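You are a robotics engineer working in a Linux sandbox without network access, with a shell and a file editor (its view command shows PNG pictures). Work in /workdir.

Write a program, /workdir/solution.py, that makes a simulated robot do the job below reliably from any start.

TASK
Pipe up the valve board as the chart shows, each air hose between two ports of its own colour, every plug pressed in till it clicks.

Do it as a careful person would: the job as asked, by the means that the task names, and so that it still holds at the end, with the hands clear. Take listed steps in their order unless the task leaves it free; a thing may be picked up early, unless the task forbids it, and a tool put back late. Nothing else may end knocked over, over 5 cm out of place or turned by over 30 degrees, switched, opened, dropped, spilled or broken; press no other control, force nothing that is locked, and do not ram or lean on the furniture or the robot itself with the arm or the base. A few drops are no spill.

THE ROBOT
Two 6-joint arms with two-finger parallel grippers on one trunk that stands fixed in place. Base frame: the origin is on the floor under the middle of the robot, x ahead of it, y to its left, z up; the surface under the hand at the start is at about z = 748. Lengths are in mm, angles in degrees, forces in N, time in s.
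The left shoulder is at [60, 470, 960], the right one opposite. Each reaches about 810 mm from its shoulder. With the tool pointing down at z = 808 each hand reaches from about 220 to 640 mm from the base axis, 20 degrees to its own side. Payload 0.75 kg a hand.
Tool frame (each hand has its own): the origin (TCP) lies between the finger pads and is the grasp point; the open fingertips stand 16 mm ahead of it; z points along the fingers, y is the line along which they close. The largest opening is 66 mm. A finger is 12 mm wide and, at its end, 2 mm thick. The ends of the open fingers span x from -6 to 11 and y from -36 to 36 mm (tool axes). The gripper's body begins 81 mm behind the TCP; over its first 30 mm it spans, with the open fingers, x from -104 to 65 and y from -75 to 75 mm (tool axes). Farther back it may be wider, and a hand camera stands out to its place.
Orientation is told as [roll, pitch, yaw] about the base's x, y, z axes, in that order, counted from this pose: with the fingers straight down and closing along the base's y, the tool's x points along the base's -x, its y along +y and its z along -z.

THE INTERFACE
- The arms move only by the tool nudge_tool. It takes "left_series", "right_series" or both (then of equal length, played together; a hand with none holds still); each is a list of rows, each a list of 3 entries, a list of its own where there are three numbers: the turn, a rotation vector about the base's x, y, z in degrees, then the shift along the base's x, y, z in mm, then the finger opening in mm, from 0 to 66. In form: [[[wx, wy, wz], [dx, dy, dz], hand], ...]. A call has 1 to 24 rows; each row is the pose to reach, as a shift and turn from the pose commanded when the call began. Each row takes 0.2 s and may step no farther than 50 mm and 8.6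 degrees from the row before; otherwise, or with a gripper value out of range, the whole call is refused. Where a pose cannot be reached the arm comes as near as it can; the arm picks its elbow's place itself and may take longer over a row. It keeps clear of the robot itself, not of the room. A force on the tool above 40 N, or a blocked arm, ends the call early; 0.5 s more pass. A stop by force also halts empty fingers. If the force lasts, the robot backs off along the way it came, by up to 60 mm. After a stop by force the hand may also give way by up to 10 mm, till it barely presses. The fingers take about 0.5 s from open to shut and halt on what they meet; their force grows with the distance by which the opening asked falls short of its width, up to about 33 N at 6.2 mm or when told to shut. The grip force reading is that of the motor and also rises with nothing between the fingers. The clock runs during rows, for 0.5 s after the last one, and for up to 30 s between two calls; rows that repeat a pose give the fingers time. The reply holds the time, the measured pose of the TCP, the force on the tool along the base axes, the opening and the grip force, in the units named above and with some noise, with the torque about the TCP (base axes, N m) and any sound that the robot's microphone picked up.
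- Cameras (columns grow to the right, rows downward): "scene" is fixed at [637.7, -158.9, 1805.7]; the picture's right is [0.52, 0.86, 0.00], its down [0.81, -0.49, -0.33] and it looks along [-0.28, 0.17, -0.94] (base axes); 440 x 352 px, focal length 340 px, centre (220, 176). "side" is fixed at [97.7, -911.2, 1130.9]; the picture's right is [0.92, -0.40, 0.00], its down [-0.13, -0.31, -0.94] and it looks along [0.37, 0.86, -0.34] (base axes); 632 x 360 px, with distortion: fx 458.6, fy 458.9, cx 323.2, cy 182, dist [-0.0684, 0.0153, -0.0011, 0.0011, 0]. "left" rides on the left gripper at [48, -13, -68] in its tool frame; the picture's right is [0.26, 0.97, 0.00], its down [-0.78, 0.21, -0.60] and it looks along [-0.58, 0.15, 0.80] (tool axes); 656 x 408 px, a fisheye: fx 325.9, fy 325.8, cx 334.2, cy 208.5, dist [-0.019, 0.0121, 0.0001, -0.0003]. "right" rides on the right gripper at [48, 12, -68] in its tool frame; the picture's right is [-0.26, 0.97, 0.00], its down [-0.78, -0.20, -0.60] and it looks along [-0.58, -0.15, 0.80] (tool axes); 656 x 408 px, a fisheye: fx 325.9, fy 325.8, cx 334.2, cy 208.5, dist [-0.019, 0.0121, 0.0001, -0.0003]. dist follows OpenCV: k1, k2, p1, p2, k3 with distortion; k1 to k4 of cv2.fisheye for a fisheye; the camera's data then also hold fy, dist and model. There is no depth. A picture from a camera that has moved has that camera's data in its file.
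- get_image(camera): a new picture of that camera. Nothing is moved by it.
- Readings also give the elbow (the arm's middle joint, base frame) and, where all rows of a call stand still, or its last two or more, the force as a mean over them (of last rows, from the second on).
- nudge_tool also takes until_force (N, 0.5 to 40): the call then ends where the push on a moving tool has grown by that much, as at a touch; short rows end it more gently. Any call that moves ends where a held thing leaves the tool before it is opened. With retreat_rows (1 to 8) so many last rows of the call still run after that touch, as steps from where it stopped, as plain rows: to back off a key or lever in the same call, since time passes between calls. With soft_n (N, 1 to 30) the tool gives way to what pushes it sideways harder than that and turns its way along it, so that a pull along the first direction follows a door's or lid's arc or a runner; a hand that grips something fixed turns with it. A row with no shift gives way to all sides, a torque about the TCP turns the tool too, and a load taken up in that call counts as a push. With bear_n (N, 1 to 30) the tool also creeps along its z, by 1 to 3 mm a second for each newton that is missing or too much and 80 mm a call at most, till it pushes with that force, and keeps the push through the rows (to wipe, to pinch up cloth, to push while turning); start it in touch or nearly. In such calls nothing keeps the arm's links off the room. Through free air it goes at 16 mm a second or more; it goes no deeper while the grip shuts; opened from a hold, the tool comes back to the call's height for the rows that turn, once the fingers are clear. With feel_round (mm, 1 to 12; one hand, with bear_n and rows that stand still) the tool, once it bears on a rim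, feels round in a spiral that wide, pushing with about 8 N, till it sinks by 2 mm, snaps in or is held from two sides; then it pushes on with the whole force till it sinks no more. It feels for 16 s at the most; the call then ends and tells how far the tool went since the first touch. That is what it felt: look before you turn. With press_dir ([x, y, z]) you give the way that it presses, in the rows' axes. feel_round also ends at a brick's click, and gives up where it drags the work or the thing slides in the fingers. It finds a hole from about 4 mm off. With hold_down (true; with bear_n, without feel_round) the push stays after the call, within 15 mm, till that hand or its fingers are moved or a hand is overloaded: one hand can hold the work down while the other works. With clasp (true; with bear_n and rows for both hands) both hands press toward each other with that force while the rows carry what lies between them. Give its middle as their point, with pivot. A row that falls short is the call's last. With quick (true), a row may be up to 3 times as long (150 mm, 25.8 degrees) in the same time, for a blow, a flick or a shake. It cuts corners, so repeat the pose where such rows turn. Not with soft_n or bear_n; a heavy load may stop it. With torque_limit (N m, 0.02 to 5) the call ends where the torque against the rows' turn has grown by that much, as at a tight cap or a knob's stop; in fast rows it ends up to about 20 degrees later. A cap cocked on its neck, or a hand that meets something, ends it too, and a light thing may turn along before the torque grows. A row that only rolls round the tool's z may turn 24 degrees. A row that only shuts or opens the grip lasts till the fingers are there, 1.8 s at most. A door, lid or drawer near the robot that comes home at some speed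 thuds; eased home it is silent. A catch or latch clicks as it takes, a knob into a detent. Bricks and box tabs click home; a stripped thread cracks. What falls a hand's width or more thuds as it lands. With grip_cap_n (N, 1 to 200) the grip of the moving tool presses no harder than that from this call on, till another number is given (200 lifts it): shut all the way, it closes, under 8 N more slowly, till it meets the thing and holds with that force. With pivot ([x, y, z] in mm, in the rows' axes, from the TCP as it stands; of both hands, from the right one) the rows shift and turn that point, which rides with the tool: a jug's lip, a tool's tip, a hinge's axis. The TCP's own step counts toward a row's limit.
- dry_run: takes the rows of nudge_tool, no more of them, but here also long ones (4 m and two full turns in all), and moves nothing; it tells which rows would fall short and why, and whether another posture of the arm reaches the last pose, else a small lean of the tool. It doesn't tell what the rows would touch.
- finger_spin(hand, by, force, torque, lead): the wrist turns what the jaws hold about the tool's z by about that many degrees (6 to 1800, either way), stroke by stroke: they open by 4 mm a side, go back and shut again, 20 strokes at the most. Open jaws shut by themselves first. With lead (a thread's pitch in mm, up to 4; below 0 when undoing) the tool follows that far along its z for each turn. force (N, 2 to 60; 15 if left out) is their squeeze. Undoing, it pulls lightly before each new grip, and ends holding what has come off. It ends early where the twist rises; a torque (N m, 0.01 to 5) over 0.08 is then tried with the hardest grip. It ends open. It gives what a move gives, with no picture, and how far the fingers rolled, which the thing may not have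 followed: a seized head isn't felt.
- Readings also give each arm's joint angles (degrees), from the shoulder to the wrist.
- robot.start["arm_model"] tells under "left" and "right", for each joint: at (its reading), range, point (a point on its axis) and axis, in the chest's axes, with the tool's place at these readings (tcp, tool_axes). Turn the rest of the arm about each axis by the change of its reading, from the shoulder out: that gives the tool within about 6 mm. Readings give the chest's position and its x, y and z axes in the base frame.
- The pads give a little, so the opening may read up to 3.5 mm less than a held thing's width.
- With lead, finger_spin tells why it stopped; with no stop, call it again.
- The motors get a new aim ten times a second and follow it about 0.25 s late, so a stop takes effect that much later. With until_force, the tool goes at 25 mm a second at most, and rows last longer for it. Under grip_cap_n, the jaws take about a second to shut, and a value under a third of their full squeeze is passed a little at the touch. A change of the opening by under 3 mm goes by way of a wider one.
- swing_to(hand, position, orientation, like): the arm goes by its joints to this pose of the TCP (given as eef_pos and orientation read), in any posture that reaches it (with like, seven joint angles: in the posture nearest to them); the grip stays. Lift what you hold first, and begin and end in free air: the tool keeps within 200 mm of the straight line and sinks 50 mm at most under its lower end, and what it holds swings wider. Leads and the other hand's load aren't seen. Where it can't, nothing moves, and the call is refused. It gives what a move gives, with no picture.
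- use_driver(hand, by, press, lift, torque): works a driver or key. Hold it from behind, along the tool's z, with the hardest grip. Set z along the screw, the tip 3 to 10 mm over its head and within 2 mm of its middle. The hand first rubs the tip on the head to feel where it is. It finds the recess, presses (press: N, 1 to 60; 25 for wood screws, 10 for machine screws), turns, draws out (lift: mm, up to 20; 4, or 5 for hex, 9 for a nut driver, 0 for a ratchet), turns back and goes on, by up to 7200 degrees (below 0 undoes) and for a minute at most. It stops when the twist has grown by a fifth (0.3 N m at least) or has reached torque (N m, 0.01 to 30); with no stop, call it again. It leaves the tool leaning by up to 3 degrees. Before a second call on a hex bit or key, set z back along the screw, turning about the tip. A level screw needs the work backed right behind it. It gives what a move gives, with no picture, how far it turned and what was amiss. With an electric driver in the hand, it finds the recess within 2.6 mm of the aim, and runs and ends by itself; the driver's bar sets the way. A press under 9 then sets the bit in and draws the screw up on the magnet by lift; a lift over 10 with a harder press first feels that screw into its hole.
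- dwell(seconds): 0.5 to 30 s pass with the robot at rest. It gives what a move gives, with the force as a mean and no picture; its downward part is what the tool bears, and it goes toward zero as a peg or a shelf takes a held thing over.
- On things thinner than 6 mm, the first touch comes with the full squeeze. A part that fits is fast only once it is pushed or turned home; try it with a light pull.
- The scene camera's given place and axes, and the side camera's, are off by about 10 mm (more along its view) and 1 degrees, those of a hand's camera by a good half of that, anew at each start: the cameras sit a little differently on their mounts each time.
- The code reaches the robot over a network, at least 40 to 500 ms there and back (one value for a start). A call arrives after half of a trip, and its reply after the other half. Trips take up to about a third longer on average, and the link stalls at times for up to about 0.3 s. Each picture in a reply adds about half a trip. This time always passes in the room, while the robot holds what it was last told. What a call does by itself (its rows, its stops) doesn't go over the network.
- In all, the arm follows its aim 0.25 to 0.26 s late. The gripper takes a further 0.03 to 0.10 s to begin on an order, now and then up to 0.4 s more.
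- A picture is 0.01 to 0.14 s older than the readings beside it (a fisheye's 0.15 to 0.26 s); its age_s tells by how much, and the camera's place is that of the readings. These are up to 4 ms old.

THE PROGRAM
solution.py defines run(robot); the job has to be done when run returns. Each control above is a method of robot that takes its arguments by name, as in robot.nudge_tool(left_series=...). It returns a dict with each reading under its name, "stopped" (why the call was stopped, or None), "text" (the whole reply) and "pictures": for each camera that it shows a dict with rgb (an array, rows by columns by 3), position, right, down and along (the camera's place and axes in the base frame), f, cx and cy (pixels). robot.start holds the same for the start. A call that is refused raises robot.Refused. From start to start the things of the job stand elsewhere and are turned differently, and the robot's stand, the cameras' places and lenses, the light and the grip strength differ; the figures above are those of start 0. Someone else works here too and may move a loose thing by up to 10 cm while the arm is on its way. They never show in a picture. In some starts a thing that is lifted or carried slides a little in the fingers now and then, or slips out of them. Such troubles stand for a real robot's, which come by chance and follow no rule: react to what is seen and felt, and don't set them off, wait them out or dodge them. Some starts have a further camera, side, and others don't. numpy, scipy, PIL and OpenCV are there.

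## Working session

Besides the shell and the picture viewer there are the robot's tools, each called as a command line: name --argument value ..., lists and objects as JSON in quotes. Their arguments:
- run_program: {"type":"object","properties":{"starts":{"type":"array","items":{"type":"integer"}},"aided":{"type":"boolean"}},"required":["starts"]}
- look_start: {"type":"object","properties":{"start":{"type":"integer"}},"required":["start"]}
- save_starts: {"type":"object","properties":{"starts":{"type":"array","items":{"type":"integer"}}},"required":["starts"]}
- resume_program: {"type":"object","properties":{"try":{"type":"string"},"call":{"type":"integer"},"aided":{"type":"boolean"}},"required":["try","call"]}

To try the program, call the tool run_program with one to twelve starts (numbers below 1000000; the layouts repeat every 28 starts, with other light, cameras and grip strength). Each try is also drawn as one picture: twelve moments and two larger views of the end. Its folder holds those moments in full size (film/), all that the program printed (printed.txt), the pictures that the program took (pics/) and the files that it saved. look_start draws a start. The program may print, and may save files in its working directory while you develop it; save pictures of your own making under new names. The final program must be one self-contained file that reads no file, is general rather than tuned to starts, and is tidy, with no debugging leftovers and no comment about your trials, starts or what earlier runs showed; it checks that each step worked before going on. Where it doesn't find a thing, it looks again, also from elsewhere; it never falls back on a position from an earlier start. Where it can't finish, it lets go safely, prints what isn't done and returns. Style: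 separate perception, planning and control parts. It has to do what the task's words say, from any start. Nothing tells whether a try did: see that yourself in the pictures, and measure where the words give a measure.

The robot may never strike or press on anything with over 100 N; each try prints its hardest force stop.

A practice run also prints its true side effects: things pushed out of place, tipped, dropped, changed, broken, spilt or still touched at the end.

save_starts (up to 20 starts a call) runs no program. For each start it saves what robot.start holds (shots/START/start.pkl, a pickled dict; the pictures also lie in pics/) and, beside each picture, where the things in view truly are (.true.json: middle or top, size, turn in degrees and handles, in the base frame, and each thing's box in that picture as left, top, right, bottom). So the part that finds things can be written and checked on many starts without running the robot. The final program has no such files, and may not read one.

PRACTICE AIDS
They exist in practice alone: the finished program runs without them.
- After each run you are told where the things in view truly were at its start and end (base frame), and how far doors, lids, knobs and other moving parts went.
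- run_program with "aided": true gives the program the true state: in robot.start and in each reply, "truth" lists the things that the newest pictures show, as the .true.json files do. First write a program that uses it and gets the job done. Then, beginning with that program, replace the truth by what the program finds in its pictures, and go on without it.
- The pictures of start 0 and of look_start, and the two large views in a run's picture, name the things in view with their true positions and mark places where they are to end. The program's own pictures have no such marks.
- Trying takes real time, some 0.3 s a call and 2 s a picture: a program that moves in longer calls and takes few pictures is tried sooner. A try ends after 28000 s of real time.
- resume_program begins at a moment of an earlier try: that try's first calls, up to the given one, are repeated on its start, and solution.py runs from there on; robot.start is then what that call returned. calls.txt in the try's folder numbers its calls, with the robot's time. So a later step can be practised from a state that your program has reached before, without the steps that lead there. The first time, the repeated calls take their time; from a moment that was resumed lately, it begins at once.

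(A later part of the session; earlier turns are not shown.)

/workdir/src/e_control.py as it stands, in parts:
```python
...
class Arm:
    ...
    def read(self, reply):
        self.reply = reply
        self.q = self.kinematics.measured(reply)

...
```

```bash
cd /workdir && cat src/f_skills.py
```

```text
# ======================================================================================
# Control: the skills
# ======================================================================================

# Views of the board for the calibration, for the left hand: place over the board, azimuth, elevation, camera up.
TOUR = (((-90, 60, 170), -30, 80, False), ((-60, 70, 100), -60, 60, True), ((-80, 70, 100), -100, 55, True),
        ((-130, 40, 70), -90, 42, False), ((-150, 10, 70), -10, 42, False), ((-70, 60, 80), -25, 42, False))
# Where a plug's tip tries for the bore, ahead and aside of where that is seen.
PROBES = ((-1.7, 0), (-3.7, 0), (0.3, 0), (2.5, 0), (-2.7, 1.7), (-2.7, -1.7), (-0.7, 1.7), (-0.7, -1.7), (4.5, 0), (-5.5, 0))
# The presses on a plug that is in its bore: force, and how far the hand leans ahead and aside to free it.
PRESSES = ((10, 0, 0), (12, 0, 0), (15, 0, 0), (15, 2.5, 0), (15, 0, 2), (15, 0, -2), (15, -2.5, 0), (20, 0.5, 0))


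def rest(*arms):
    travel({arm: resting_posture(arm.calibration, arm.side) for arm in arms})


def retire(arm):
    """Takes an empty hand to its rest from wherever it is, backing out first if it is among things."""
    q = resting_posture(arm.calibration, arm.side)
    if np.abs(q - arm.q).max() > 5:
        if arm.room.clearance({arm.side: arm.q}, hoses=True) < 25 or arm.other.held is not None:
            withdraw(arm, -arm.pose[1][:, 2])
        arm.travel(q)


def locate_board(arm, first_views):
    """Finds the board in the hands' first pictures, or else from other places above the table."""
    def views():
        yield from first_views
        rest(arm.other)
        for x, y in ((400, 0), (400, 120), (400, -120), (480, 0), (320, 0)):
            arm.travel(within_reach(arm.calibration, arm.side, np.array([x, y, 1080.0]), tool_axes(20, 60, True)), hold=2)
            yield arm.look()

    for view in views():
        board = find_board(view)
        if board is not None:
            arm.calibration.set_board(board)
            for picture in first_views:
                arm.calibration.learn(picture, PORTS)
            return
    raise Trouble("the board isn't to be seen")


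def calibrate(arm):
    calibration, out = arm.calibration, OUTWARD[arm.side]
    for (x, y, z), azimuth, elevation, camera_up in TOUR:
        q = within_reach(calibration, arm.side, calibration.from_board([x, out * y, z]), tool_axes(out * azimuth, elevation, camera_up))
        if q is not None:
            arm.travel(q, hold=2)
            view = calibration.learn(arm.look(), PORTS)
            say(arm.side, 'ports', len(view.ports))  #DEV


def consult_chart(arm):
    """Looks at the chart from two sides at most; notes where it stands, and returns its links or None."""
    room, calibration, inward = arm.room, arm.calibration, -OUTWARD[arm.side]
    for azimuths in ((10, 25, -5), (35, 45, 20)):
        orientations = [tool_axes(inward * azimuth, elevation, False) for azimuth in azimuths for elevation in (72, 80, 64)]
        middle = calibration.from_board(on_chart(room.chart, (135, 70)))
        arm.travel(viewing_posture(room, arm.side, middle, 370, orientations, gaze=49), width=66, hold=2)
        view = arm.look()
        pose, share = find_chart(view, calibration)
        say('chart', pose, share, read_chart(view, calibration, pose))  #DEV
        if share > 0.4:
            room.chart = pose
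            links = read_chart(view, calibration, pose)
            if links:
                return links
    return None


def survey(arm, thorough):
    """The plugs that lie on this arm's side of the board; a thorough search also takes in the board and the table's end."""
    calibration, out = arm.calibration, OUTWARD[arm.side]
    orientations = [tool_axes(-out * azimuth, elevation, True) for azimuth in (10, 30, -10, 50) for elevation in (48, 60)]
    spots = [(-200, 430, 260)] + [(x, 300, 250) for x in (-230, -90, 50)]
    if thorough:
        spots = [(0, 480, 260)] + spots + [(x, 70, 340) for x in (10, -110, -230)]
    views = []
    for x, y, distance in spots:
        target = calibration.from_board([x, out * y, -PORT_HEIGHT])
        with contextlib.suppress(Unreachable):
            arm.travel(viewing_posture(arm.room, arm.side, target, distance, orientations, gaze=49), width=66, hold=1)
            views.append(arm.look())

    def beside_board(points):
        x, y, _ = calibration.to_board(points).T
        return (out * y > 185) | (thorough & (x < -255))

    plugs = lying_plugs(views, calibration.table_z, beside_board)
    if plugs:
        corner = calibration.from_board([-400, out * 420, 0])[:2] - [0, 280]
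        judge_plugs(plugs, table_maps(views, ground_grid(corner, corner + [680, 560], calibration.table_z + 5, 1)), corner)
    if thorough:
        plugs += [plug for plug in stray_plugs(views, calibration, arm.room.seated)
                  if all(np.linalg.norm(plug.centre - other.centre) > 25 for other in plugs)]
    for p in plugs: say('  lying', p.colour, p.centre, round(azimuth_of(p.axis)), 'score %.2f' % p.score, p.room, round(p.covered, 2))  #DEV
    return plugs


def inspect(arm, ports):
    """Those of these ports in which this hand's camera sees a plug stand, from up to four sides."""
    calibration, inward, plugged = arm.calibration, -OUTWARD[arm.side], set()
    for azimuth in (75, 35, 0, 105):
        doubtful = [port for port in ports if port not in plugged and inward * PORT_PLACE[port][1] < 50]
        if doubtful:
            target = np.mean([calibration.port(port) for port in doubtful], axis=0)
            orientations = [tool_axes(inward * (azimuth + turn), elevation, False) for turn in (0, -15, 15) for elevation in (85, 95)]
            with contextlib.suppress(Unreachable):
                arm.travel(viewing_posture(arm.room, arm.side, target, 330, orientations, gaze=45), width=66, hold=2)
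                view = arm.look()
                plugged |= {port for port in ports if port not in plugged and seated_score(view, calibration, port) > 0.15}
    return plugged


def sight(view, plug, mm=1.0, degrees=1.0):
    """A plug's pose after one more picture, also if it has moved a little."""
    def sightings():
        yield from (track_plug(graded, plug.blurred(mm, degrees)) for graded in gradings(view))
        for graded in gradings(view):
            nearby = find_plugs(graded, plug.colour, lambda points: np.linalg.norm(points - plug.centre, axis=1) < 35)
            yield from (fit_plug(graded, plug.blurred(8, 8), other) for other in nearby[:2])

    seen = None
    for count, found in enumerate(sightings()):
        seen = found if seen is None or found.score > seen.score + 0.05 else seen
        if seen.score > (0.45 if count < 2 else 0.3):
            break
    say('  sight', seen.centre, seen.axis, 'moved', seen.centre - plug.centre, 'score %.2f' % seen.score, count, 'truth', truth_near(seen))  #DEV
    if seen.score < 0.2:
        raise Trouble(f"the {plug.colour} plug isn't where it was")
    return seen


def reach(arm, p, R, width=None, step=8.0, tolerance=0.8):
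    """Goes straight to a pose, and again if the tool comes to rest off it."""
    arm.line(p, R, width, step)
    arm.learn_friction()
    first = p - arm.pose[0]  #DEV
    for limit in (tolerance, 3 * tolerance):
        miss = p - arm.pose[0]
        if np.linalg.norm(miss) > limit:
            arm.line(p + 0.5 * miss, R, step=step)
    say('  reach miss', first, p - arm.pose[0], arm.friction[:, :3].ravel())  #DEV


def refit_hold(arm, view):
    """Updates where the held plug lies between the fingers."""
    seen = held_plug(view, arm.held)
    say('  hold', seen.centre, np.degrees(np.arctan2(seen.axis[:2], seen.axis[2])), 'tip', seen.tip, 'score %.2f' % seen.score, 'w', arm.opening)  #DEV
    if seen.score > 0.15:
        arm.held = seen


def close_on(arm, plug, by_tip):
    """Shuts the fingers and notes what they hold."""
    arm.grip(0, rows=4)
    say('  closed', arm.opening, arm.reply[arm.side + '_finger_force'])  #DEV
    if not (2 if by_tip else 9.8) < arm.opening < 16:
        arm.grip(30)
        raise Trouble(f"the {arm.side} hand missed the {plug.colour} hose")
    held = plug.within(*arm.pose)
    arm.held, arm.by_tip = Plug(plug.colour, held.centre * [1, 0, 1], held.axis * [1, 0, 1]), by_tip
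    if not by_tip:
        refit_hold(arm, arm.look())


def pick(arm, plug, by_tip=False):
    """Grips a lying plug by its barrel or by its tip."""
    width = float(np.clip(9 + 2 * plug.room, 19, 26))
    for _ in range(3):
        grasps = lying_grasps(arm.room, arm.side, plug, by_tip)
        if not grasps:
            raise Trouble(f"the {arm.side} hand can't get at the {plug.colour} plug")
        _, approach, slant = grasps[0]
        R = grasp_axes(plug.axis, approach, slant)
        arm.travel(arm.posture(grip_spot(plug, by_tip) - R @ GRIP_POINT - STANDOFF * approach, R), width=44, hold=2)
        before, plug = plug, sight(arm.look(), plug, (4, 4, 0.5), (4, 4, 1))
        if arm.room.is_seated(plug):
            raise Trouble(f"that {plug.colour} plug isn't loose")
        if np.linalg.norm(plug.centre - before.centre) < 6 and angle_between(plug.axis, before.axis) < 10:
            break
    approach = square_to(plug.axis, approach)
    R = grasp_axes(plug.axis, approach, slant)
    p = grip_spot(plug, by_tip) - R @ GRIP_POINT
    reach(arm, p - 14 * approach, R, width if angle_between(approach, -UP) < 12 else 19, tolerance=1.5)
    before = arm.force  #DEV
    arm.line(p + 1.3 * approach, R, step=4)
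    short = (p - arm.pose[0]) @ approach
    if short > 1:
        say('  short', short)  #DEV
        arm.line(p + min(1 + short, 5) * approach, R, step=4)
    say('  at plug', plug.within(*arm.pose).centre, 'F', before, arm.force)  #DEV
    if arm.force[2] > 11:
        arm.send([arm.pushing(*arm.pose, np.zeros(3), GRIP_POINT)] * 2)
    arm.grip(15, rows=1)
    close_on(arm, plug, by_tip)


def lift(arm):
    """Peels a hose off where it lies, its plug's tip up, so that whatever lies on it slides off."""
    calibration, (p, R) = arm.calibration, arm.pose
    arm.line(p + 30 * UP)
    way = unit((R @ arm.held.axis) * [1, 1, 0])
    q = tip_up_posture(calibration, arm.side, arm.held, np.r_[p[:2], calibration.table_z + 455] - 130 * way, azimuth_of(way))
    arm.travel(raised(calibration, arm.side, arm.q, 300) if q is None else q, speed=0.7)


def lift_end(arm):
    """Raises the loose end of a hose that is seated in a port."""
    (p, R), port = arm.pose, arm.calibration.port(arm.room.anchor)
    arm.line(p + 30 * UP)
    arm.travel(within_reach(arm.calibration, arm.side, port + 0.6 * (p - port) * [1, 1, 0] + 215 * UP, R), speed=0.5)


def own_place(arm):
    """A place on a hand's own side from which a hose hangs clear of the table."""
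    return np.array([380, arm.calibration.from_board([0, OUTWARD[arm.side] * 330, 0])[1], 1280])


def dangle(arm):
    """Holds a hose up on the hand's own side; returns about where its free plug hangs."""
    q, hanging = dangling_posture(arm.calibration, arm.side, arm.held, own_place(arm), -OUTWARD[arm.side] * 45)
    arm.travel(q, speed=0.7)
    return hanging


def hangs_clear(arm):
    """Has the other hand look whether a lifted hose hangs with no loop in it and no other hose on it."""
    watcher, expected = arm.other, dangle(arm)
    orientations = [tool_axes(OUTWARD[arm.side] * azimuth, elevation, False) for elevation in (12, 22) for azimuth in (70, 55, 85)]
    watcher.travel(viewing_posture(arm.room, watcher.side, expected + 50 * UP, 300, orientations, gaze=22), width=66, hold=2)
    view, held = watcher.look(), arm.held.moved(*arm.pose)
    rest(watcher)
    plugs = [plug for plug in hanging_plugs(view, held, expected) if plug.score > 0.3]
    for p in plugs[:1]: say('  dangling', p.centre, 'score %.2f' % p.score, 'rel', p.centre - arm.pose[0], 'camera', view.p)  #DEV
    return not (snared(view, held, expected) or (plugs and plugs[0].centre[2] > arm.pose[0][2] - 135))


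def unloop(arm):
    """Turns a held plug's tip up and back, so that a loop in its hose falls out."""
    arm.travel(tip_up_posture(arm.calibration, arm.side, arm.held, own_place(arm), -OUTWARD[arm.side] * 90), hold=4)
    dangle(arm)


def lay_down(arm, origin=None):
    """Lays a hose that one hand holds on the table: where the tool picked it up, or else beside the board."""
    calibration, out = arm.calibration, OUTWARD[arm.side]
    if origin is None or out * calibration.to_board(origin[0])[1] < 195:
        R = grasp_axes(heading(-out * 90), -UP, slant_of(arm.held))
        origin = calibration.from_board([-110, out * 250, 8 - PORT_HEIGHT]) - R @ GRIP_POINT, R
    p, R = origin
    way = unit((R @ arm.held.axis) * [1, 1, 0])
    dangle(arm)
    for back, height in ((170, 380), (120, 200), (0, 40)):
        arm.travel(within_reach(calibration, arm.side, p - back * way + height * UP, R), speed=0.6)
    arm.line(arm.pose[0] - 34 * UP, R, step=8)
    withdraw(arm, UP)


def level_orientations(azimuths):
    return [tool_axes(azimuth, 90 - SLANT, False) for azimuth in azimuths]


def find_hanging(arm, expected):
    """Looks for the free plug of the hose that the other hand holds up, from up to three sides; it may still swing."""
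    held, inward = arm.other.held.moved(*arm.other.pose), -OUTWARD[arm.side]
    for azimuths, gaze in (((60, 45, 75), 20), ((25, 40, 10), 30), ((90, 75, 105), 20)):
        arm.travel(viewing_posture(arm.room, arm.side, expected, 260, level_orientations(inward * np.array(azimuths)), gaze), width=66)
        for pause, least in ((1.0, 0.4), (4.0, 0.25)):
            arm.call("dwell", seconds=pause)
            plugs = [plug for plug in hanging_plugs(arm.look(), held, expected) if plug.score > least]
            for p in plugs[:1]: say('  hanging', p.centre, p.axis, 'score %.2f' % p.score, 'rel', p.centre - arm.other.pose[0], 'truth', truth_near(p))  #DEV
            if plugs and plugs[0].centre[2] > arm.other.pose[0][2] - 85:
                raise Trouble(f"the {held.colour} hose has a loop in it")
            if plugs:
                return plugs[0]
    raise Trouble(f"the {held.colour} hose doesn't hang free")


def present(arm):
    """Holds a hose up so that its free plug hangs handy for the other hand; returns that plug as this sees it."""
    q, expected = presenting_posture(arm.calibration, arm.side, arm.held)
    arm.travel(q, speed=0.6)
    plug, handy = find_hanging(arm.other, expected), expected - [30, OUTWARD[arm.side] * 40, 0]
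    shift = handy - plug.centre
    if shift[2] > 35 or np.linalg.norm(shift[:2]) > 55:
        p, R = arm.pose
        arm.travel(within_reach(arm.calibration, arm.side, p + shift, R), speed=0.4)
        plug = find_hanging(arm.other, handy)
    return plug


def still(arm, plug):
    """Watches a hanging plug till it has stopped swinging."""
    for _ in range(8):
        before, plug = plug, sight(arm.look(), plug, 3, 2)
        if np.linalg.norm(plug.centre - before.centre) < 1.0:
            return plug
        arm.call("dwell", seconds=1.3)
    return plug


def take(arm, plug, by_tip, toward):
    """Grips a plug that is in the air by its barrel or by its tip, coming about that way."""
    def aim():
        way = square_to(plug.axis, approach)
        R = grasp_axes(plug.axis, way, slant)
        return grip_spot(plug, by_tip) - R @ GRIP_POINT + 1.5 * way, R, way

    grasps = airy_grasps(arm.room, arm.side, plug, by_tip, toward)
    if not grasps:
        raise Trouble(f"the {arm.side} hand can't get at the plug")
    _, approach, slant = grasps[0]
    say('  grasp %.0f cost %.1f toward %.0f slant %.0f' % (azimuth_of(approach), grasps[0][0], azimuth_of(toward), slant))  #DEV
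    p, R, way = aim()
    arm.travel(arm.posture(p - STANDOFF * way, R), width=50, hold=2)
    plug = sight(arm.look(), plug)
    first = plug.centre
    for _ in range(3):
        p, R, way = aim()
        reach(arm, p, R, 36, tolerance=1.5)
        arm.grip(36, rows=1)
        plug = sight(arm.look(), plug, 2 + 3 * np.abs(way), 2)
        miss = aim()[0] - arm.pose[0]
        if np.linalg.norm(plug.centre - first) > 22:
            raise Trouble(f"the {arm.side} hand pushes the hose away")
        if np.linalg.norm(miss) < 3.5 and abs(miss @ plug.axis) < 2:
            break
    close_on(arm, plug, by_tip)


def hand_over(arm, by_tip):
    """Has the other hand take the free end of the hose that this one holds."""
    taker, plug = arm.other, present(arm)
    across = unit(np.cross(UP, plug.centre - arm.pose[0]))
    toward = across * np.sign(across @ (plug.centre - taker.kinematics.pivots[1]))
    sideways = level_orientations(azimuth_of(toward) + np.array([45, -45, 30, -30, 0]))
    taker.travel(viewing_posture(arm.room, taker.side, plug.centre, 170, sideways), hold=2)
    take(taker, still(taker, sight(taker.look(), plug, 3, 3)), by_tip, toward)


def let_hang(arm):
    """Lets go of one end of a hose that both hands hold, at the place where it will hang."""
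    keeper, azimuth = arm.other, -OUTWARD[arm.side] * 35
    spread(arm.room.arms.values())
    q, hanging = presenting_posture(arm.calibration, keeper.side, keeper.held)
    R = upright(arm.held, azimuth)
    travel({keeper: q, arm: arm.posture(hanging - R @ arm.held.centre, R)}, speed=0.6)
    withdraw(arm, -heading(azimuth))


def pass_on(arm, port):
    """Has the other hand take over the free end of a hose that is seated in a port."""
    q, toward = offering_posture(arm.room, arm.side, port)
    say('  offer', q is not None and where(arm, q))  #DEV
    arm.travel(q, speed=0.6)
    snap(arm.robot)  #DEV
    take(arm.other, arm.held.moved(*arm.pose).blurred(3, 4), not arm.by_tip, toward)
    snap(arm.robot)  #DEV
    withdraw(arm, -unit(arm.pose[1][:, 2] * [1, 1, 0]))


def spread(arms):
    """Takes two hands that hold one hose apart, facing each other."""
    travel({arm: arm.posture(np.array([385, OUTWARD[arm.side] * 125, 1080.0]), tool_axes(-OUTWARD[arm.side] * 85, 52, False))
            for arm in arms}, speed=0.6)


def withdraw(arm, backward):
    """Opens the fingers and takes them away from what they held."""
    arm.held = None
    arm.grip(RELEASE_WIDTH)
    p, R = arm.pose
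    try:
        arm.line(p + 24 * backward + 4 * UP, R, step=8)
        arm.line(p + 24 * backward - 60 * R[:, 2] + 15 * UP, R, step=20)
    except Unreachable:
        arm.travel(raised(arm.calibration, arm.side, arm.q, 50))


def hover(arm, port, azimuth):
    """Stands the held plug over a port and looks; returns where the port's mouth is for this arm."""
    room, calibration = arm.room, arm.calibration
    for _ in range(2):
        before, R = arm.held, upright(arm.held, azimuth)
        arm.line(calibration.port(port) + 14 * UP - R @ arm.held.tip, R, step=8, hold=2)
        view = calibration.learn(arm.look(), [name for name in PORTS if name not in room.seated])
        refit_hold(arm, view)
        p, R = arm.pose
        mouth = p + R @ view.tool[1].T @ (calibration.port(port) - view.tool[0])
        say('  hover', port, azimuth, 'ports', view.ports, 'local', mouth - calibration.port(port), 'q', arm.q)  #DEV
        if angle_between(arm.held.axis, before.axis) < 6:
            return mouth
        if not any(way == azimuth for way, *_ in insertion_poses(room, arm.side, port, azimuth, arm.held)):
            break
    raise Trouble(f"the plug has turned in the {arm.side} hand")


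def tip_of(arm):
    return arm.held.moved(*arm.pose).tip


def push(arm, spot, R, force, rows=2, sink=2.0):
    """Pushes the held plug down with a force and sideways toward a spot; returns how deep its tip is."""
    aim = np.r_[spot[:2], tip_of(arm)[2] - sink]
    sideways = np.clip(1.5 * (aim - tip_of(arm)), -4, 4) * [1, 1, 0]
    arm.send([arm.pushing(aim - R @ arm.held.tip, R, sideways - force * UP, arm.held.tip)] * rows)
    say('  push', force, 'tip', tip_of(arm) - spot, 'F', arm.reply[arm.side + '_contact_force'], 'w', arm.opening, arm.room.sounds[-1:])  #DEV
    return spot[2] - tip_of(arm)[2]


def enter(arm, mouth, azimuth, clicked):
    """Finds the port's bore with the plug's tip; returns the spot at which it went in, or None."""
    R, ahead, aside = upright(arm.held, azimuth), heading(azimuth), heading(azimuth + 90)
    for a, b in PROBES:
        spot = mouth + a * ahead + b * aside
        if tip_of(arm)[2] < mouth[2] + 3:
            arm.line(arm.pose[0] + (mouth[2] + 5 - tip_of(arm)[2]) * UP, R, step=4)
        reach(arm, spot + 3 * UP - R @ arm.held.tip, R, step=4, tolerance=0.5)
        arm.line(spot - 2 * UP - R @ arm.held.tip, R, step=2)
        say('  try %.1f %.1f' % (a, b), 'tip', tip_of(arm) - spot)  #DEV
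        if tip_of(arm)[2] > mouth[2] + 5 or np.linalg.norm((tip_of(arm) - spot)[:2]) > 4:
            return None  # Something is in the hand's way.
        push(arm, spot, R, 4)
        depth = push(arm, spot, R, 7)
        if depth > 9 and not clicked():
            return None  # It has slid down beside the port.
        if depth > 4 or (depth > 2 and push(arm, spot, R, 10) > 4):
            return spot
    return None


def press_home(arm, spot, azimuth, clicked):
    """Presses the plug harder and harder, rocking it, till it clicks; then eases off."""
    R, ahead, aside = upright(arm.held, azimuth), heading(azimuth), heading(azimuth + 90)
    for force, a, b in PRESSES:
        if clicked() or push(arm, spot + a * ahead + b * aside, R, force) > SEATED_DEPTH + 3:
            break
    if clicked():
        push(arm, spot, R, force + 2, rows=1)
    push(arm, spot, R, 2, rows=1, sink=0)


def draw_out(arm, mouth):
    """Lifts the held plug off a port, gently while it may be wedged in it."""
    for force in (-3, -7):
        if arm.held is not None and tip_of(arm)[2] < mouth[2] - 2:
            push(arm, mouth, arm.pose[1], force, sink=-4)
    arm.line(arm.pose[0] + 30 * UP, step=5)


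def seat(arm, port, azimuth):
    """Presses the held plug into a port till it clicks, and lets go; else the hand goes back the way it came."""
    sounds, entry, mouth = arm.room.sounds, arm.pose, arm.calibration.port(port)
    earlier = len(sounds)

    def clicked():
        return sounds[earlier:][-1:] == ["snap"]

    try:
        mouth = hover(arm, port, azimuth)
        spot = enter(arm, mouth, azimuth, clicked)
        if spot is not None:
            press_home(arm, (spot + mouth) / 2, azimuth, clicked)
        if not clicked():
            raise Trouble(f"the plug didn't click into {port}")
    except Trouble:
        if not clicked():
            draw_out(arm, mouth)
            arm.line(*entry)
            raise
    arm.room.seated.add(port)
    withdraw(arm, -heading(azimuth))
```

```bash
cd /workdir && cat src/g_job.py
```

```text
# ======================================================================================
# The job
# ======================================================================================

class Job:
    """Does step by step what the hands' holds and the seated plugs call for next."""

    PATIENCE = 32  # steps without a further plug seated
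    FAILURES = 9  # steps in a row that go wrong

    def __init__(self, robot):
        self.calibration = Calibration(robot.start, {side: Kinematics(robot.start, side) for side in SIDES})
        self.room = Room(self.calibration)
        self.arms = {side: Arm(robot, side, self.room) for side in SIDES}
        self.links, self.schedule = [], None
        self.link, self.hands = None, None  # the link in work, and the side of the hand for each of its ports
        self.lying = {}  # for each side the plugs that are known to lie there
        self.thorough = False  # whether a hose may lie just anywhere
        self.spare = []  # the plugs that lay about when the hose in work was fetched
        self.tried = []  # places from which plugs have been fetched, or not
        self.failures = 0  # since the last step that worked
        self.tangles, self.regrips = 0, 0  # hoses put back, and plugs gripped anew, since one was last seated
        self.pops = 0  # how many of the plugs that were heard to come out have been dealt with
        self.unseen = None  # the ports whose plugs the last check didn't see; None till there is one

    @property
    def done(self):
        return frozenset(link for link in self.links if self.room.seated.issuperset(link))

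    @property
    def finished(self):
        return len(self.done) == len(self.links) and self.unseen is not None

    @property
    def holders(self):
        return [arm for arm in self.arms.values() if arm.held is not None]

    @property
    def popped(self):
        return self.room.sounds.count("pop") > self.pops

    def prepare(self):
        """Finds the board, calibrates both arms on it and reads the chart."""
        left, right = self.arms.values()
        first = [self.calibration.view(arm.side, arm.robot.start["pictures"][arm.side], arm.q) for arm in (right, left)]
        for arm in (left, right):
            arm.wake()
        locate_board(right, first)
        rest(left)
        for arm in (right, left):
            calibrate(arm)
            self.links = self.links or consult_chart(arm) or []
            rest(arm)
        say('calibrated', self.calibration.x[:4])  #DEV
        if not self.links:
            raise Trouble("the chart can't be read")
        self.schedule = Schedule(self.room, self.links)

    def look_about(self):
        """Each plug that lies about, with the side of the hand that saw it."""
        for side, arm in self.arms.items():
            if side not in self.lying:
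                self.lying[side] = survey(arm, self.thorough)
                rest(arm)
        return [(side, plug) for side, plugs in self.lying.items() for plug in plugs]

    def picking_cost(self, side, plug, by_tip=False):
        grasps = lying_grasps(self.room, side, plug, by_tip)
        tries = sum(np.linalg.norm(plug.centre - place) < 20 for place in self.tried)
        return (grasps[0][0] / 2 if grasps else np.inf) - 3 * plug.score + 1.5 * max(0, 8 - plug.room) + 8 * tries

    def choices(self, plugs):
        """Each way to begin a link with one of these plugs: cost, link, side and plug."""
        done = self.done
        costs = {link: self.schedule.cost(link, done) for link in self.links if link not in done}
        for side, plug in plugs:
            cost = self.picking_cost(side, plug) + 12 * plug.covered
            cost -= 15 * (abs(self.calibration.to_board(plug.centre)[1]) < 185)
            for link in costs:
                delay = costs[link] - min(costs.values())
                if PORT_COLOUR[link[0]] == plug.colour and cost < np.inf and (delay < 3 or self.thorough):
                    yield cost + 6 * delay + 3 * (OUTWARD[side] * PORT_PLACE[link[1]][1] < 0), link, side, plug

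    def fetch(self):
        """Chooses the next link and a hose for it, and lifts that by one plug."""
        plugs = self.look_about()
        choices = sorted(self.choices(plugs), key=lambda choice: choice[0])
        for c in choices[:3]: say('  choice %.1f' % c[0], c[1], c[2], c[3].centre)  #DEV
        if not choices:
            self.thorough = True
            raise Trouble("no hose is to be had")
        _, self.link, side, plug = choices[0]
        self.hands = self.schedule.hands(self.link, self.done)[1]
        say('LINK', self.link, self.hands, side, plug.centre)  #DEV
        self.spare = [other for _, other in plugs if other is not plug]
        self.tried.append(plug.centre)
        if self.thorough:
            self.lying.clear()
        self.lying.pop(side, None)
        arm = self.arms[side]
        pick(arm, plug)
        self.thorough, self.failures, origin = False, 0, arm.pose
        lift(arm)
        if not hangs_clear(arm) and self.tangles < 4:
            self.tangles += 1
            snap(arm.robot)  #DEV
            lay_down(arm, origin)
            raise Trouble(f"the {plug.colour} hose came up tangled")

    def retrieve(self):
        """Picks up the loose end of a half-seated hose."""
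        self.thorough = True
        self.lying.clear()
        anchor, port = self.calibration.port(self.link[0]), self.link[1]
        seating = {side: self.schedule.port_cost(port, side, self.done) for side in SIDES}
        options = []
        for (_, plug), side, by_tip in itertools.product(self.look_about(), SIDES, (False, True)):
            if plug.colour == PORT_COLOUR[port] and np.linalg.norm(plug.centre - anchor) < HOSE_LENGTH + 30:
                cost = self.picking_cost(side, plug, by_tip) + seating[self.arms[side].other.side if by_tip else side] / 2
                cost += 15 * by_tip + 100 * any(np.linalg.norm(plug.centre - other.centre) < 25 for other in self.spare)
                options.append((cost, side, plug, by_tip))
        self.lying.clear()
        for c in sorted(options, key=lambda c: c[0])[:3]: say('  loose %.1f' % c[0], c[1], c[2].centre, c[2].axis, c[3], truth_near(c[2]))  #DEV
        cost, side, plug, by_tip = min(options, key=lambda option: option[0], default=(np.inf, None, None, None))
        if cost > 90:
            raise Trouble(f"the loose end of the hose in {self.link[0]} is not to be had")
        self.tried.append(plug.centre)
        pick(self.arms[side], plug, by_tip)
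        self.thorough, self.failures = False, 0
        lift_end(self.arms[side])

    def plug_in(self, arm, port):
        """Takes a held plug to a port and seats it; the other hand follows if it holds the hose's other end."""
        if self.failures:
            lift_end(arm) if arm.other.held is None else spread(self.arms.values())
        ways = list(itertools.islice(plan_approaches(self.room, arm, self.link, port), self.failures + 1))
        if not ways:
            raise Trouble(f"the {arm.side} hand can't reach {port}")
        azimuth, postures = ways[self.failures % len(ways)]
        say('SEAT', arm.side, port, azimuth)  #DEV
        for a, q in postures.items(): say('  goal', a, where(self.arms[a], q))  #DEV
        travel({self.arms[side]: q for side, q in postures.items()}, speed=0.6)
        seat(arm, port, azimuth)
        self.failures, self.tangles, self.regrips, self.unseen = 0, 0, 0, None
        rest(arm)
        if not self.holders: snap(arm.robot)  #DEV

    def fit(self, arm):
        """Whether a hand holds its plug as its part calls for; after some new grips a poorer hold will do."""
        if arm.by_tip or arm.side not in self.hands:
            return arm.by_tip == (arm.side not in self.hands)
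        if self.regrips > 2:
            return well_held(arm.held, 2.5)
        return not awkward(self.room, arm, self.link, self.link[self.hands.index(arm.side)])

    def first_end(self):
        """Gets the hose into both hands, each with the hold that it needs, and seats its first plug."""
        holders = self.holders
        unfit = [arm for arm in holders if len(holders) == 2 and not self.fit(arm)]
        if len(holders) == 1 and self.failures > 3:
            self.lying.pop(holders[0].side, None)
            lay_down(holders[0])
            rest(*self.arms.values())
        elif len(holders) == 1:
            if self.failures % 2:
                unloop(holders[0])
            hand_over(holders[0], by_tip=holders[0].other.side not in self.hands)
            self.failures = 0
            spread(self.arms.values())
        elif (unfit and self.failures % 2 == 0) or self.failures % 3 == 2:
            self.regrips += 1
            let_hang(unfit[0] if unfit else self.arms[self.hands[0]])
            self.failures = 0
        else:
            self.plug_in(self.arms[self.hands[0]], self.link[0])

    def second_end(self):
        """Gets the free plug of a half-seated hose into a hand that can seat it, and seats it."""
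        arm = self.holders[0]
        if arm.by_tip or self.failures % 4 == 3 or (not well_held(arm.held, 1.5) and self.failures < 2):
            pass_on(arm, self.link[0])
            self.failures = 0
            rest(arm)
        else:
            self.plug_in(arm, self.link[1])

    def check(self):
        """Looks whether the plugs stand in their ports; one that doesn't, and was heard to come out, is to be done again."""
        unseen = set(self.room.seated)
        for arm in self.arms.values():
            unseen -= inspect(arm, sorted(unseen))
            rest(arm)
        say('CHECK unseen', unseen)  #DEV
        if self.popped:
            self.room.seated -= unseen
        self.unseen, self.pops = unseen, self.room.sounds.count("pop")

    def step(self):
        room, holders = self.room, self.holders
        if holders and self.popped and room.anchor:
            room.seated.discard(room.anchor)
            self.pops += 1
        halves = [(a, b) for link in self.links for a, b in (link, link[::-1]) if a in room.seated and b not in room.seated]
        if not holders:
            self.link = halves[0] if halves else None
        room.anchor = self.link[0] if self.link in halves else None
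        room.arches = {link: arch(link) for link in self.done}
        state(self)  #DEV
        if holders:
            self.second_end() if room.anchor else self.first_end()
        elif self.popped or len(self.done) == len(self.links):
            self.check()
        else:
            self.retrieve() if room.anchor else self.fetch()

    def recover(self, trouble):
        """Takes empty hands out of the way after a step has gone wrong."""
        print(f"Trying again: {trouble}.")
        say('TROUBLE', trouble)  #DEV
        snap(self.arms["left"].robot)  #DEV
        self.failures += 1
        if not self.holders:
            self.lying.clear()
            self.thorough |= isinstance(trouble, Slipped) or self.failures > 2
        for arm in self.arms.values():
            if arm.held is None:
                with contextlib.suppress(Trouble):
                    retire(arm)

    def work(self):
        most, idle = 0, 0
        while not self.finished and idle < self.PATIENCE and self.failures < self.FAILURES:
            try:
                self.step()
            except Trouble as trouble:
                self.recover(trouble)
            most, idle = (len(self.room.seated), 0) if len(self.room.seated) > most else (most, idle + 1)

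    def leave(self):
        """Puts down whatever the hands hold, and takes them clear."""
        with contextlib.suppress(Trouble):
            if len(self.holders) == 2:
                let_hang(self.holders[0])
                rest(self.holders[0].other)
            if self.holders and not self.room.anchor:
                lay_down(self.holders[0])
        for arm in self.arms.values():
            with contextlib.suppress(Trouble):
                if arm.held is not None:
                    withdraw(arm, -arm.pose[1][:, 2])
                retire(arm)

    def report(self):
        for a, b in self.links:
            if (a, b) not in self.done:
                print(f"Not done: the {PORT_COLOUR[a]} hose from {a} to {b}.")
        if self.unseen:
            print(f"Clicked in, but not seen afterwards: the plugs in {', '.join(sorted(self.unseen))}.")
        if self.links and len(self.done) == len(self.links):
            print(f"All {len(self.links)} hoses are plugged in as the chart shows.")


def run(robot):
    job = Job(robot)
    try:
        job.prepare()
        job.work()
    except Trouble as trouble:
        print(f"No hose is plugged in: {trouble}.")
    job.leave()
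    job.report()
```

```bash
cd /workdir && grep -n "def snared" -A28 src/c_plugs.py && grep -n "def stray_plugs" -A45 src/c_plugs.py && cat src/x_dev.py && cat build.sh && cat tmp/g1.py
```

```text
285:def snared(camera, held, expected):
286-    """Whether a hose of another colour hangs on a held one; above the horizon nothing else has such colours."""
287-    across, z = np.meshgrid(np.arange(-160, 160), np.arange(camera.p[2], held.centre[2] + 90))
288-    points = (held.centre + expected) * [0.5, 0.5, 0] + across[..., None] * unit(np.cross(UP, expected - camera.p)) + z[..., None] * UP
289-    shares = {colour: camera.sample(colour_maps(camera, colour)[1], points) for colour in COLOURS}
290-    own = shares.pop(held.colour)
291-    count = np.sum((np.max(list(shares.values()), axis=0) > np.maximum(own + 0.05, 0.25)) & unhidden(camera, points))
292-    say('  snared', count)  #DEV
293-    return count > 150
294-
295-
296-def seated_score(camera, calibration, port):
297-    """How clearly a picture shows a plug that stands all the way down in a port."""
298-    expected = Plug(PORT_COLOUR[port], calibration.port(port) + COLLAR_END * UP, -UP)
299-    if not unhidden(camera, expected.centre[None])[0]:
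300-        return 0.0
301-    seen = track_plug(camera, expected.blurred((1, 1, 4), 3))
302-    say('  seated', port, (seen.centre - expected.centre).round(1), round(seen.score, 2))  #DEV
303-    return seen.score * (np.linalg.norm(seen.centre - expected.centre) < 4)
304-
305-
306-def table_maps(cameras, grid):
307-    """For each hose colour, where it lies on the table; each spot is taken from the nearest view that shows it."""
308-    nearness = np.array([unhidden(camera, grid) / np.linalg.norm(grid - camera.p, axis=-1) for camera in cameras])
309-    best = np.argmax(nearness, axis=0)
310-    return {colour: (np.choose(best, [camera.sample(colourness(camera, colour), grid) for camera in cameras]) > 0.45)
311-            & (nearness.max(axis=0) > 0) for colour in COLOURS}
312-
313-
255:def stray_plugs(cameras, calibration, seated):
256-    """The plugs that lie on the board or hang over it; what lines up with a port or a seated plug isn't one."""
257-    fixed = [(calibration.port(port) - 2 * UP, 7) for port in PORTS]
258-    fixed += [(calibration.port(port) + height * UP, 13) for port in seated for height in (COLLAR_END, PLUG_STAND)]
259-
260-    def over_board(points):
261-        x, y, z = calibration.to_board(points).T
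262-        return (x > -275) & (x < 90) & (np.abs(y) < 215) & (z > -75) & (z < 200)
263-
264-    def distinct(camera, plug):
265-        return all(np.linalg.norm(np.cross(place - camera.p, unit(plug.centre - camera.p))) > reach for place, reach in fixed)
266-
267-    return side_by_side([plug for camera, colour in itertools.product(cameras, COLOURS)
268-                         for plug in find_plugs(camera, colour, over_board) if distinct(camera, plug)], 25)
269-
270-
271-def hanging_plugs(camera, held, expected):
272-    """The plugs that could be the free end of a hose that hangs from a held plug, the clearest first."""
273-    def near(points):
274-        return ((np.linalg.norm(points[:, :2] - expected[:2], axis=1) < 190) & (np.abs(points[:, 2] - expected[2]) < 140)
275-                & (np.linalg.norm(points - held.centre, axis=1) > 60))
276-
277-    plugs = []
278-    for view in gradings(camera):
279-        for plug in find_plugs(view, held.colour, near, 0.2):
280-            axis = 0.22 * unit((held.centre - plug.centre) * [1, 1, 0]) - UP
281-            plugs.append(fit_plug(view, Plug(held.colour, plug.centre, axis).blurred(20, 8), plug))
282-    return sorted(plugs, key=lambda plug: -plug.score)
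283-
284-
285-def snared(camera, held, expected):
286-    """Whether a hose of another colour hangs on a held one; above the horizon nothing else has such colours."""
287-    across, z = np.meshgrid(np.arange(-160, 160), np.arange(camera.p[2], held.centre[2] + 90))
288-    points = (held.centre + expected) * [0.5, 0.5, 0] + across[..., None] * unit(np.cross(UP, expected - camera.p)) + z[..., None] * UP
289-    shares = {colour: camera.sample(colour_maps(camera, colour)[1], points) for colour in COLOURS}
290-    own = shares.pop(held.colour)
291-    count = np.sum((np.max(list(shares.values()), axis=0) > np.maximum(own + 0.05, 0.25)) & unhidden(camera, points))
292-    say('  snared', count)  #DEV
293-    return count > 150
294-
295-
296-def seated_score(camera, calibration, port):
297-    """How clearly a picture shows a plug that stands all the way down in a port."""
298-    expected = Plug(PORT_COLOUR[port], calibration.port(port) + COLLAR_END * UP, -UP)
299-    if not unhidden(camera, expected.centre[None])[0]:
300-        return 0.0


# ---- development only ----
import pickle, time, traceback, os
np.set_printoptions(precision=2,suppress=True,linewidth=220)
SPY=None
def say(*a):
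    if SPY: print('[%d %.0fs]'%(SPY.n,SPY.t),*a,file=SPY.f,flush=True)
def snap(robot):
    robot.get_image(camera='scene')
    if 'side' in robot.start['pictures']: robot.get_image(camera='side')
def where(arm,q):
    p,R=arm.calibration.tool(arm.side,q); return '%s az %.0f el %.0f q %s'%(arm.calibration.to_board(p).round(),azimuth_of(R[:,2]),-np.degrees(np.arcsin(R[2,2])),q.round())
def truth_near(p):
    if not SPY or not SPY.truth: return None
    t=SPY.truth; t=t['things'] if isinstance(t,dict) else t
    t=[x for x in t if x['name']==p.colour+' hose plug']
    if not t: return None
    x=min(t,key=lambda x:np.linalg.norm(x['centre']-p.centre)); return (x['centre']-p.centre-9*p.axis).round(1).tolist(),x.get('tilt')
class Spy:
    def __init__(s,robot,replay=None):
        s.r=robot; s.start=robot.start; s.Refused=robot.Refused; s.n=0; s.f=open('log.txt','w'); s.truth=robot.start.get('truth'); s.t=0; s.out=open('log.pkl','wb'); s.old=[]
        if replay:
            f=open(f'/workdir/runs/{replay[0]}/log.pkl','rb'); s.start=pickle.load(f); s.old=[pickle.load(f) for _ in range(replay[1])]
        pickle.dump(s.start,s.out)
    def __getattr__(s,name):
        def call(**kw):
            if s.n<len(s.old):
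                n0,kw0,r=s.old[s.n]; assert n0==name,(s.n,n0,name); pickle.dump((name,kw0,r),s.out)
                r=dict(r,pictures={k:dict(p,rgb=cv2.imdecode(p['rgb'],1)) for k,p in r.get('pictures',{}).items()})
            else:
                r=getattr(s.r,name)(**kw)
                pickle.dump((name,kw,dict(r,pictures={k:dict(p,rgb=cv2.imencode('.png',p['rgb'])[1]) for k,p in r.get('pictures',{}).items()})),s.out)
            s.out.flush(); s.n+=1; s.t=r.get('time_s',s.t)
            if r.get('truth'): s.truth=r['truth']
            if 'text' in r and name!='get_image':
                extra=[l for l in r['text'].split('\n') if l and not l.startswith(('left','right','chest','time_s','stops so far'))]
                if extra: say('   TEXT',extra)
            return r
        return call
def state(job):
    os.makedirs('state',exist_ok=True)
    pickle.dump(dict(x=job.calibration.x,cov=job.calibration.cov,seated=job.room.seated,link=job.link,hands=job.hands,arches=job.room.arches,chart=job.room.chart,links=job.links,arms={k:{n:(v.__dict__ if isinstance(v,Plug) else v) for n,v in a.__dict__.items() if n in('command','width','held','by_tip')} for k,a in job.arms.items()}),open('state/%d.pkl'%SPY.n,'wb'))
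main=run
def run(robot):
    global SPY
    SPY=robot=Spy(robot,globals().get('REPLAY'))
    try: main(robot)
    except Exception: say(traceback.format_exc())
    say('END cpu %.0f'%time.process_time())
#!/bin/bash
# build.sh dev [extra files] | final
cd /workdir/src
if [ "$1" = final ]; then cat a_geometry.py b_board.py c_plugs.py d_plan.py e_control.py f_skills.py g_job.py | grep -v '#DEV' > ../solution.py
else shift; cat a_geometry.py b_board.py c_plugs.py d_plan.py e_control.py f_skills.py g_job.py x_dev.py "$@" > ../solution.py; fi
python3 -m py_compile ../solution.py && wc -l ../solution.py
exec(open('/workdir/tmp/rm.py').read())
job,room,log=rebuild('015_start39',480); cal=job.calibration

for c,az in (((621.3,150.6,746.8),-108),):
  axis=heading(az); plug=Plug('blue',c,axis); centre=grip_spot(plug,False); down=square_to(axis,np.array([0.01,0,-1]))
  for slant in (40,45,55,65,80):
    row=[]
    for roll in range(0,46,5):
        a=rot(axis*roll)@down; R=grasp_axes(axis,a,slant); p=centre-R@GRIP_POINT
        g=room.gaps(placed(hand_spheres('left',20),p,R)); n,f=(posture(cal,'left',p-b*a,R) for b in (0,50))
        row.append('%4.1f/%3.0f %s,%s'%(g[:28].min(),g[28:].min(),'--' if n is None else '%2.0f'%n[2],'--' if f is None else '%2.0f'%f[2]))
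    print(slant,' | '.join(row))
```

```bash
cd /workdir && cat tmp/lg.py | head -40; cat > tmp/tk.py <<'E'
import sys,re,glob,numpy as np
exec(open('/workdir/tmp/lg.py').read())
from collections import Counter
cnt=Counter()
for pat in sys.argv[1:]:
  for d in sorted(glob.glob('/workdir/runs/%s_*'%pat)):
    L=open(d+'/log.txt').read().splitlines(); run=d.split('/')[-1]
    i=0
    while i<len(L):
        if re.search(r'\]   grasp ',L[i]):
            j=i+1; mv=[]; end=None
            while j<len(L):
                if ' sight ' in L[j]:
                    m=re.search(r'moved \[([^\]]*)\]',L[j]); mv.append(round(float(np.linalg.norm([float(x) for x in m.group(1).split()])),1))
                if 'closed' in L[j] or 'TROUBLE' in L[j]: end=L[j]; break
                j+=1
            nxt=[l for l in L[j+1:j+3] if 'hold' in l or 'TROUBLE' in l]
            cnt[len(mv)]+=1
            if len(mv)>3 or 'TROUBLE' in end: print(run,mv,end[:60],(nxt or [''])[0][:110])
            i=j
        i+=1
print(cnt)
E
python3 tmp/tk.py 016 017 018 | cut -c1-230
```

```text
exec(open('/workdir/tmp/dv.py').read())
def load(run):
    f=open(f'/workdir/runs/{run}/log.pkl','rb'); start=pickle.load(f); log=[None]
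    while True:
        try: log.append(pickle.load(f))
        except EOFError: break
    return start,log
def cal(run,start,n=10**6):
    ns=sorted(int(os.path.basename(f)[:-4]) for f in glob.glob(f'/workdir/runs/{run}/state/*.pkl')); k=max([m for m in ns if m<=n] or ns[:1])
    st=pickle.load(open(f'/workdir/runs/{run}/state/{k}.pkl','rb'))
    C=Calibration(start,{k:Kinematics(start,k) for k in SIDES}); C.x=st['x']; C.cov=st['cov']; return C
def getview(C,log,n):
    _,kw,r=log[n]; c=kw['camera']; last=next(x[2] for x in log[n:0:-1] if x[0]!='get_image')
    p=dict(r['pictures'][c]); p['rgb']=cv2.imdecode(p['rgb'],1)
    if c not in SIDES: return p['rgb']
    v=C.view(c,p,C.kinematics[c].measured(last)); v.width=last[c+'_width']; v.truth=r.get('truth'); return v
def poses(run,a,b,side):
    start,log=load(run); C=cal(run,start,a)
    for n in range(a,b+1):
        name,kw,r=log[n]
        if name=='get_image': continue
        q=C.kinematics[side].measured(r); p,R=C.tool(side,q)
        print(n,name,[(k[0],len(v)) for k,v in kw.items() if 'series' in k],p,'az %.0f el %.0f'%(azimuth_of(R[:,2]),-np.degrees(np.arcsin(R[2,2]))),q.round(1),r[side+'_contact_force'],r[side+'_width'])
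017_start28 [1.6, 0.4, 0.0, 0.4] [189 391s]   closed 12.5 27.8 [190 391s]   hold [ 3.02  0.4  10.34] [54.65 -0.34] tip [25.86  0.3  26.54] score 0.51 w 12.5
017_start37 [1.8, 1.8] [176 444s] TROUBLE the left arm can't go straight there 
017_start37 [2.5, 1.8, 0.7, 0.4] [282 666s]   closed 12.3 33.1 [283 666s]   hold [ 3.33  0.04 11.06] [54.12 -1.53] tip [26.02 -0.4  27.46] score 0.29 w 12.3
018_start60 [1.1, 3.1, 10.6, 12.2] [576 1110s] TROUBLE the right hand pushes the hose away 
018_start73 [3.9, 1.2] [292 625s] TROUBLE the left arm can't go straight there 
018_start73 [3.5, 0.6] [307 649s] TROUBLE the left arm can't go straight there 
018_start73 [3.7] [318 669s] TROUBLE the left arm can't go straight there 
018_start73 [4.1] [329 687s] TROUBLE the left arm can't go straight there 
018_start73 [3.3] [340 707s] TROUBLE the left arm can't go straight there 
018_start73 [4.6] [351 726s] TROUBLE the left arm can't go straight there 
018_start73 [2.8] [363 748s] TROUBLE the left arm can't go straight there 
018_start73 [4.6, 0.8] [378 771s] TROUBLE the left arm can't go straight there 
018_start73 [3.6] [390 792s] TROUBLE the left arm can't go straight there 
018_start82 [2.1, 5.5, 4.5, 2.4] [680 1368s]   closed 12.3 25.1 [681 1368s]   hold [ 5.37 -0.16  7.96] [53.03 -0.45] tip [27.74 -0.29 24.8 ] score 0.47 w 12.3
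018_start83 [0.9, 18.4, 10.8, 18.9] [705 1502s]   closed 8.8 26.1 [706 1504s] TROUBLE the left hand missed the blue hose
Counter({2: 128, 3: 7, 1: 6, 4: 5})
```

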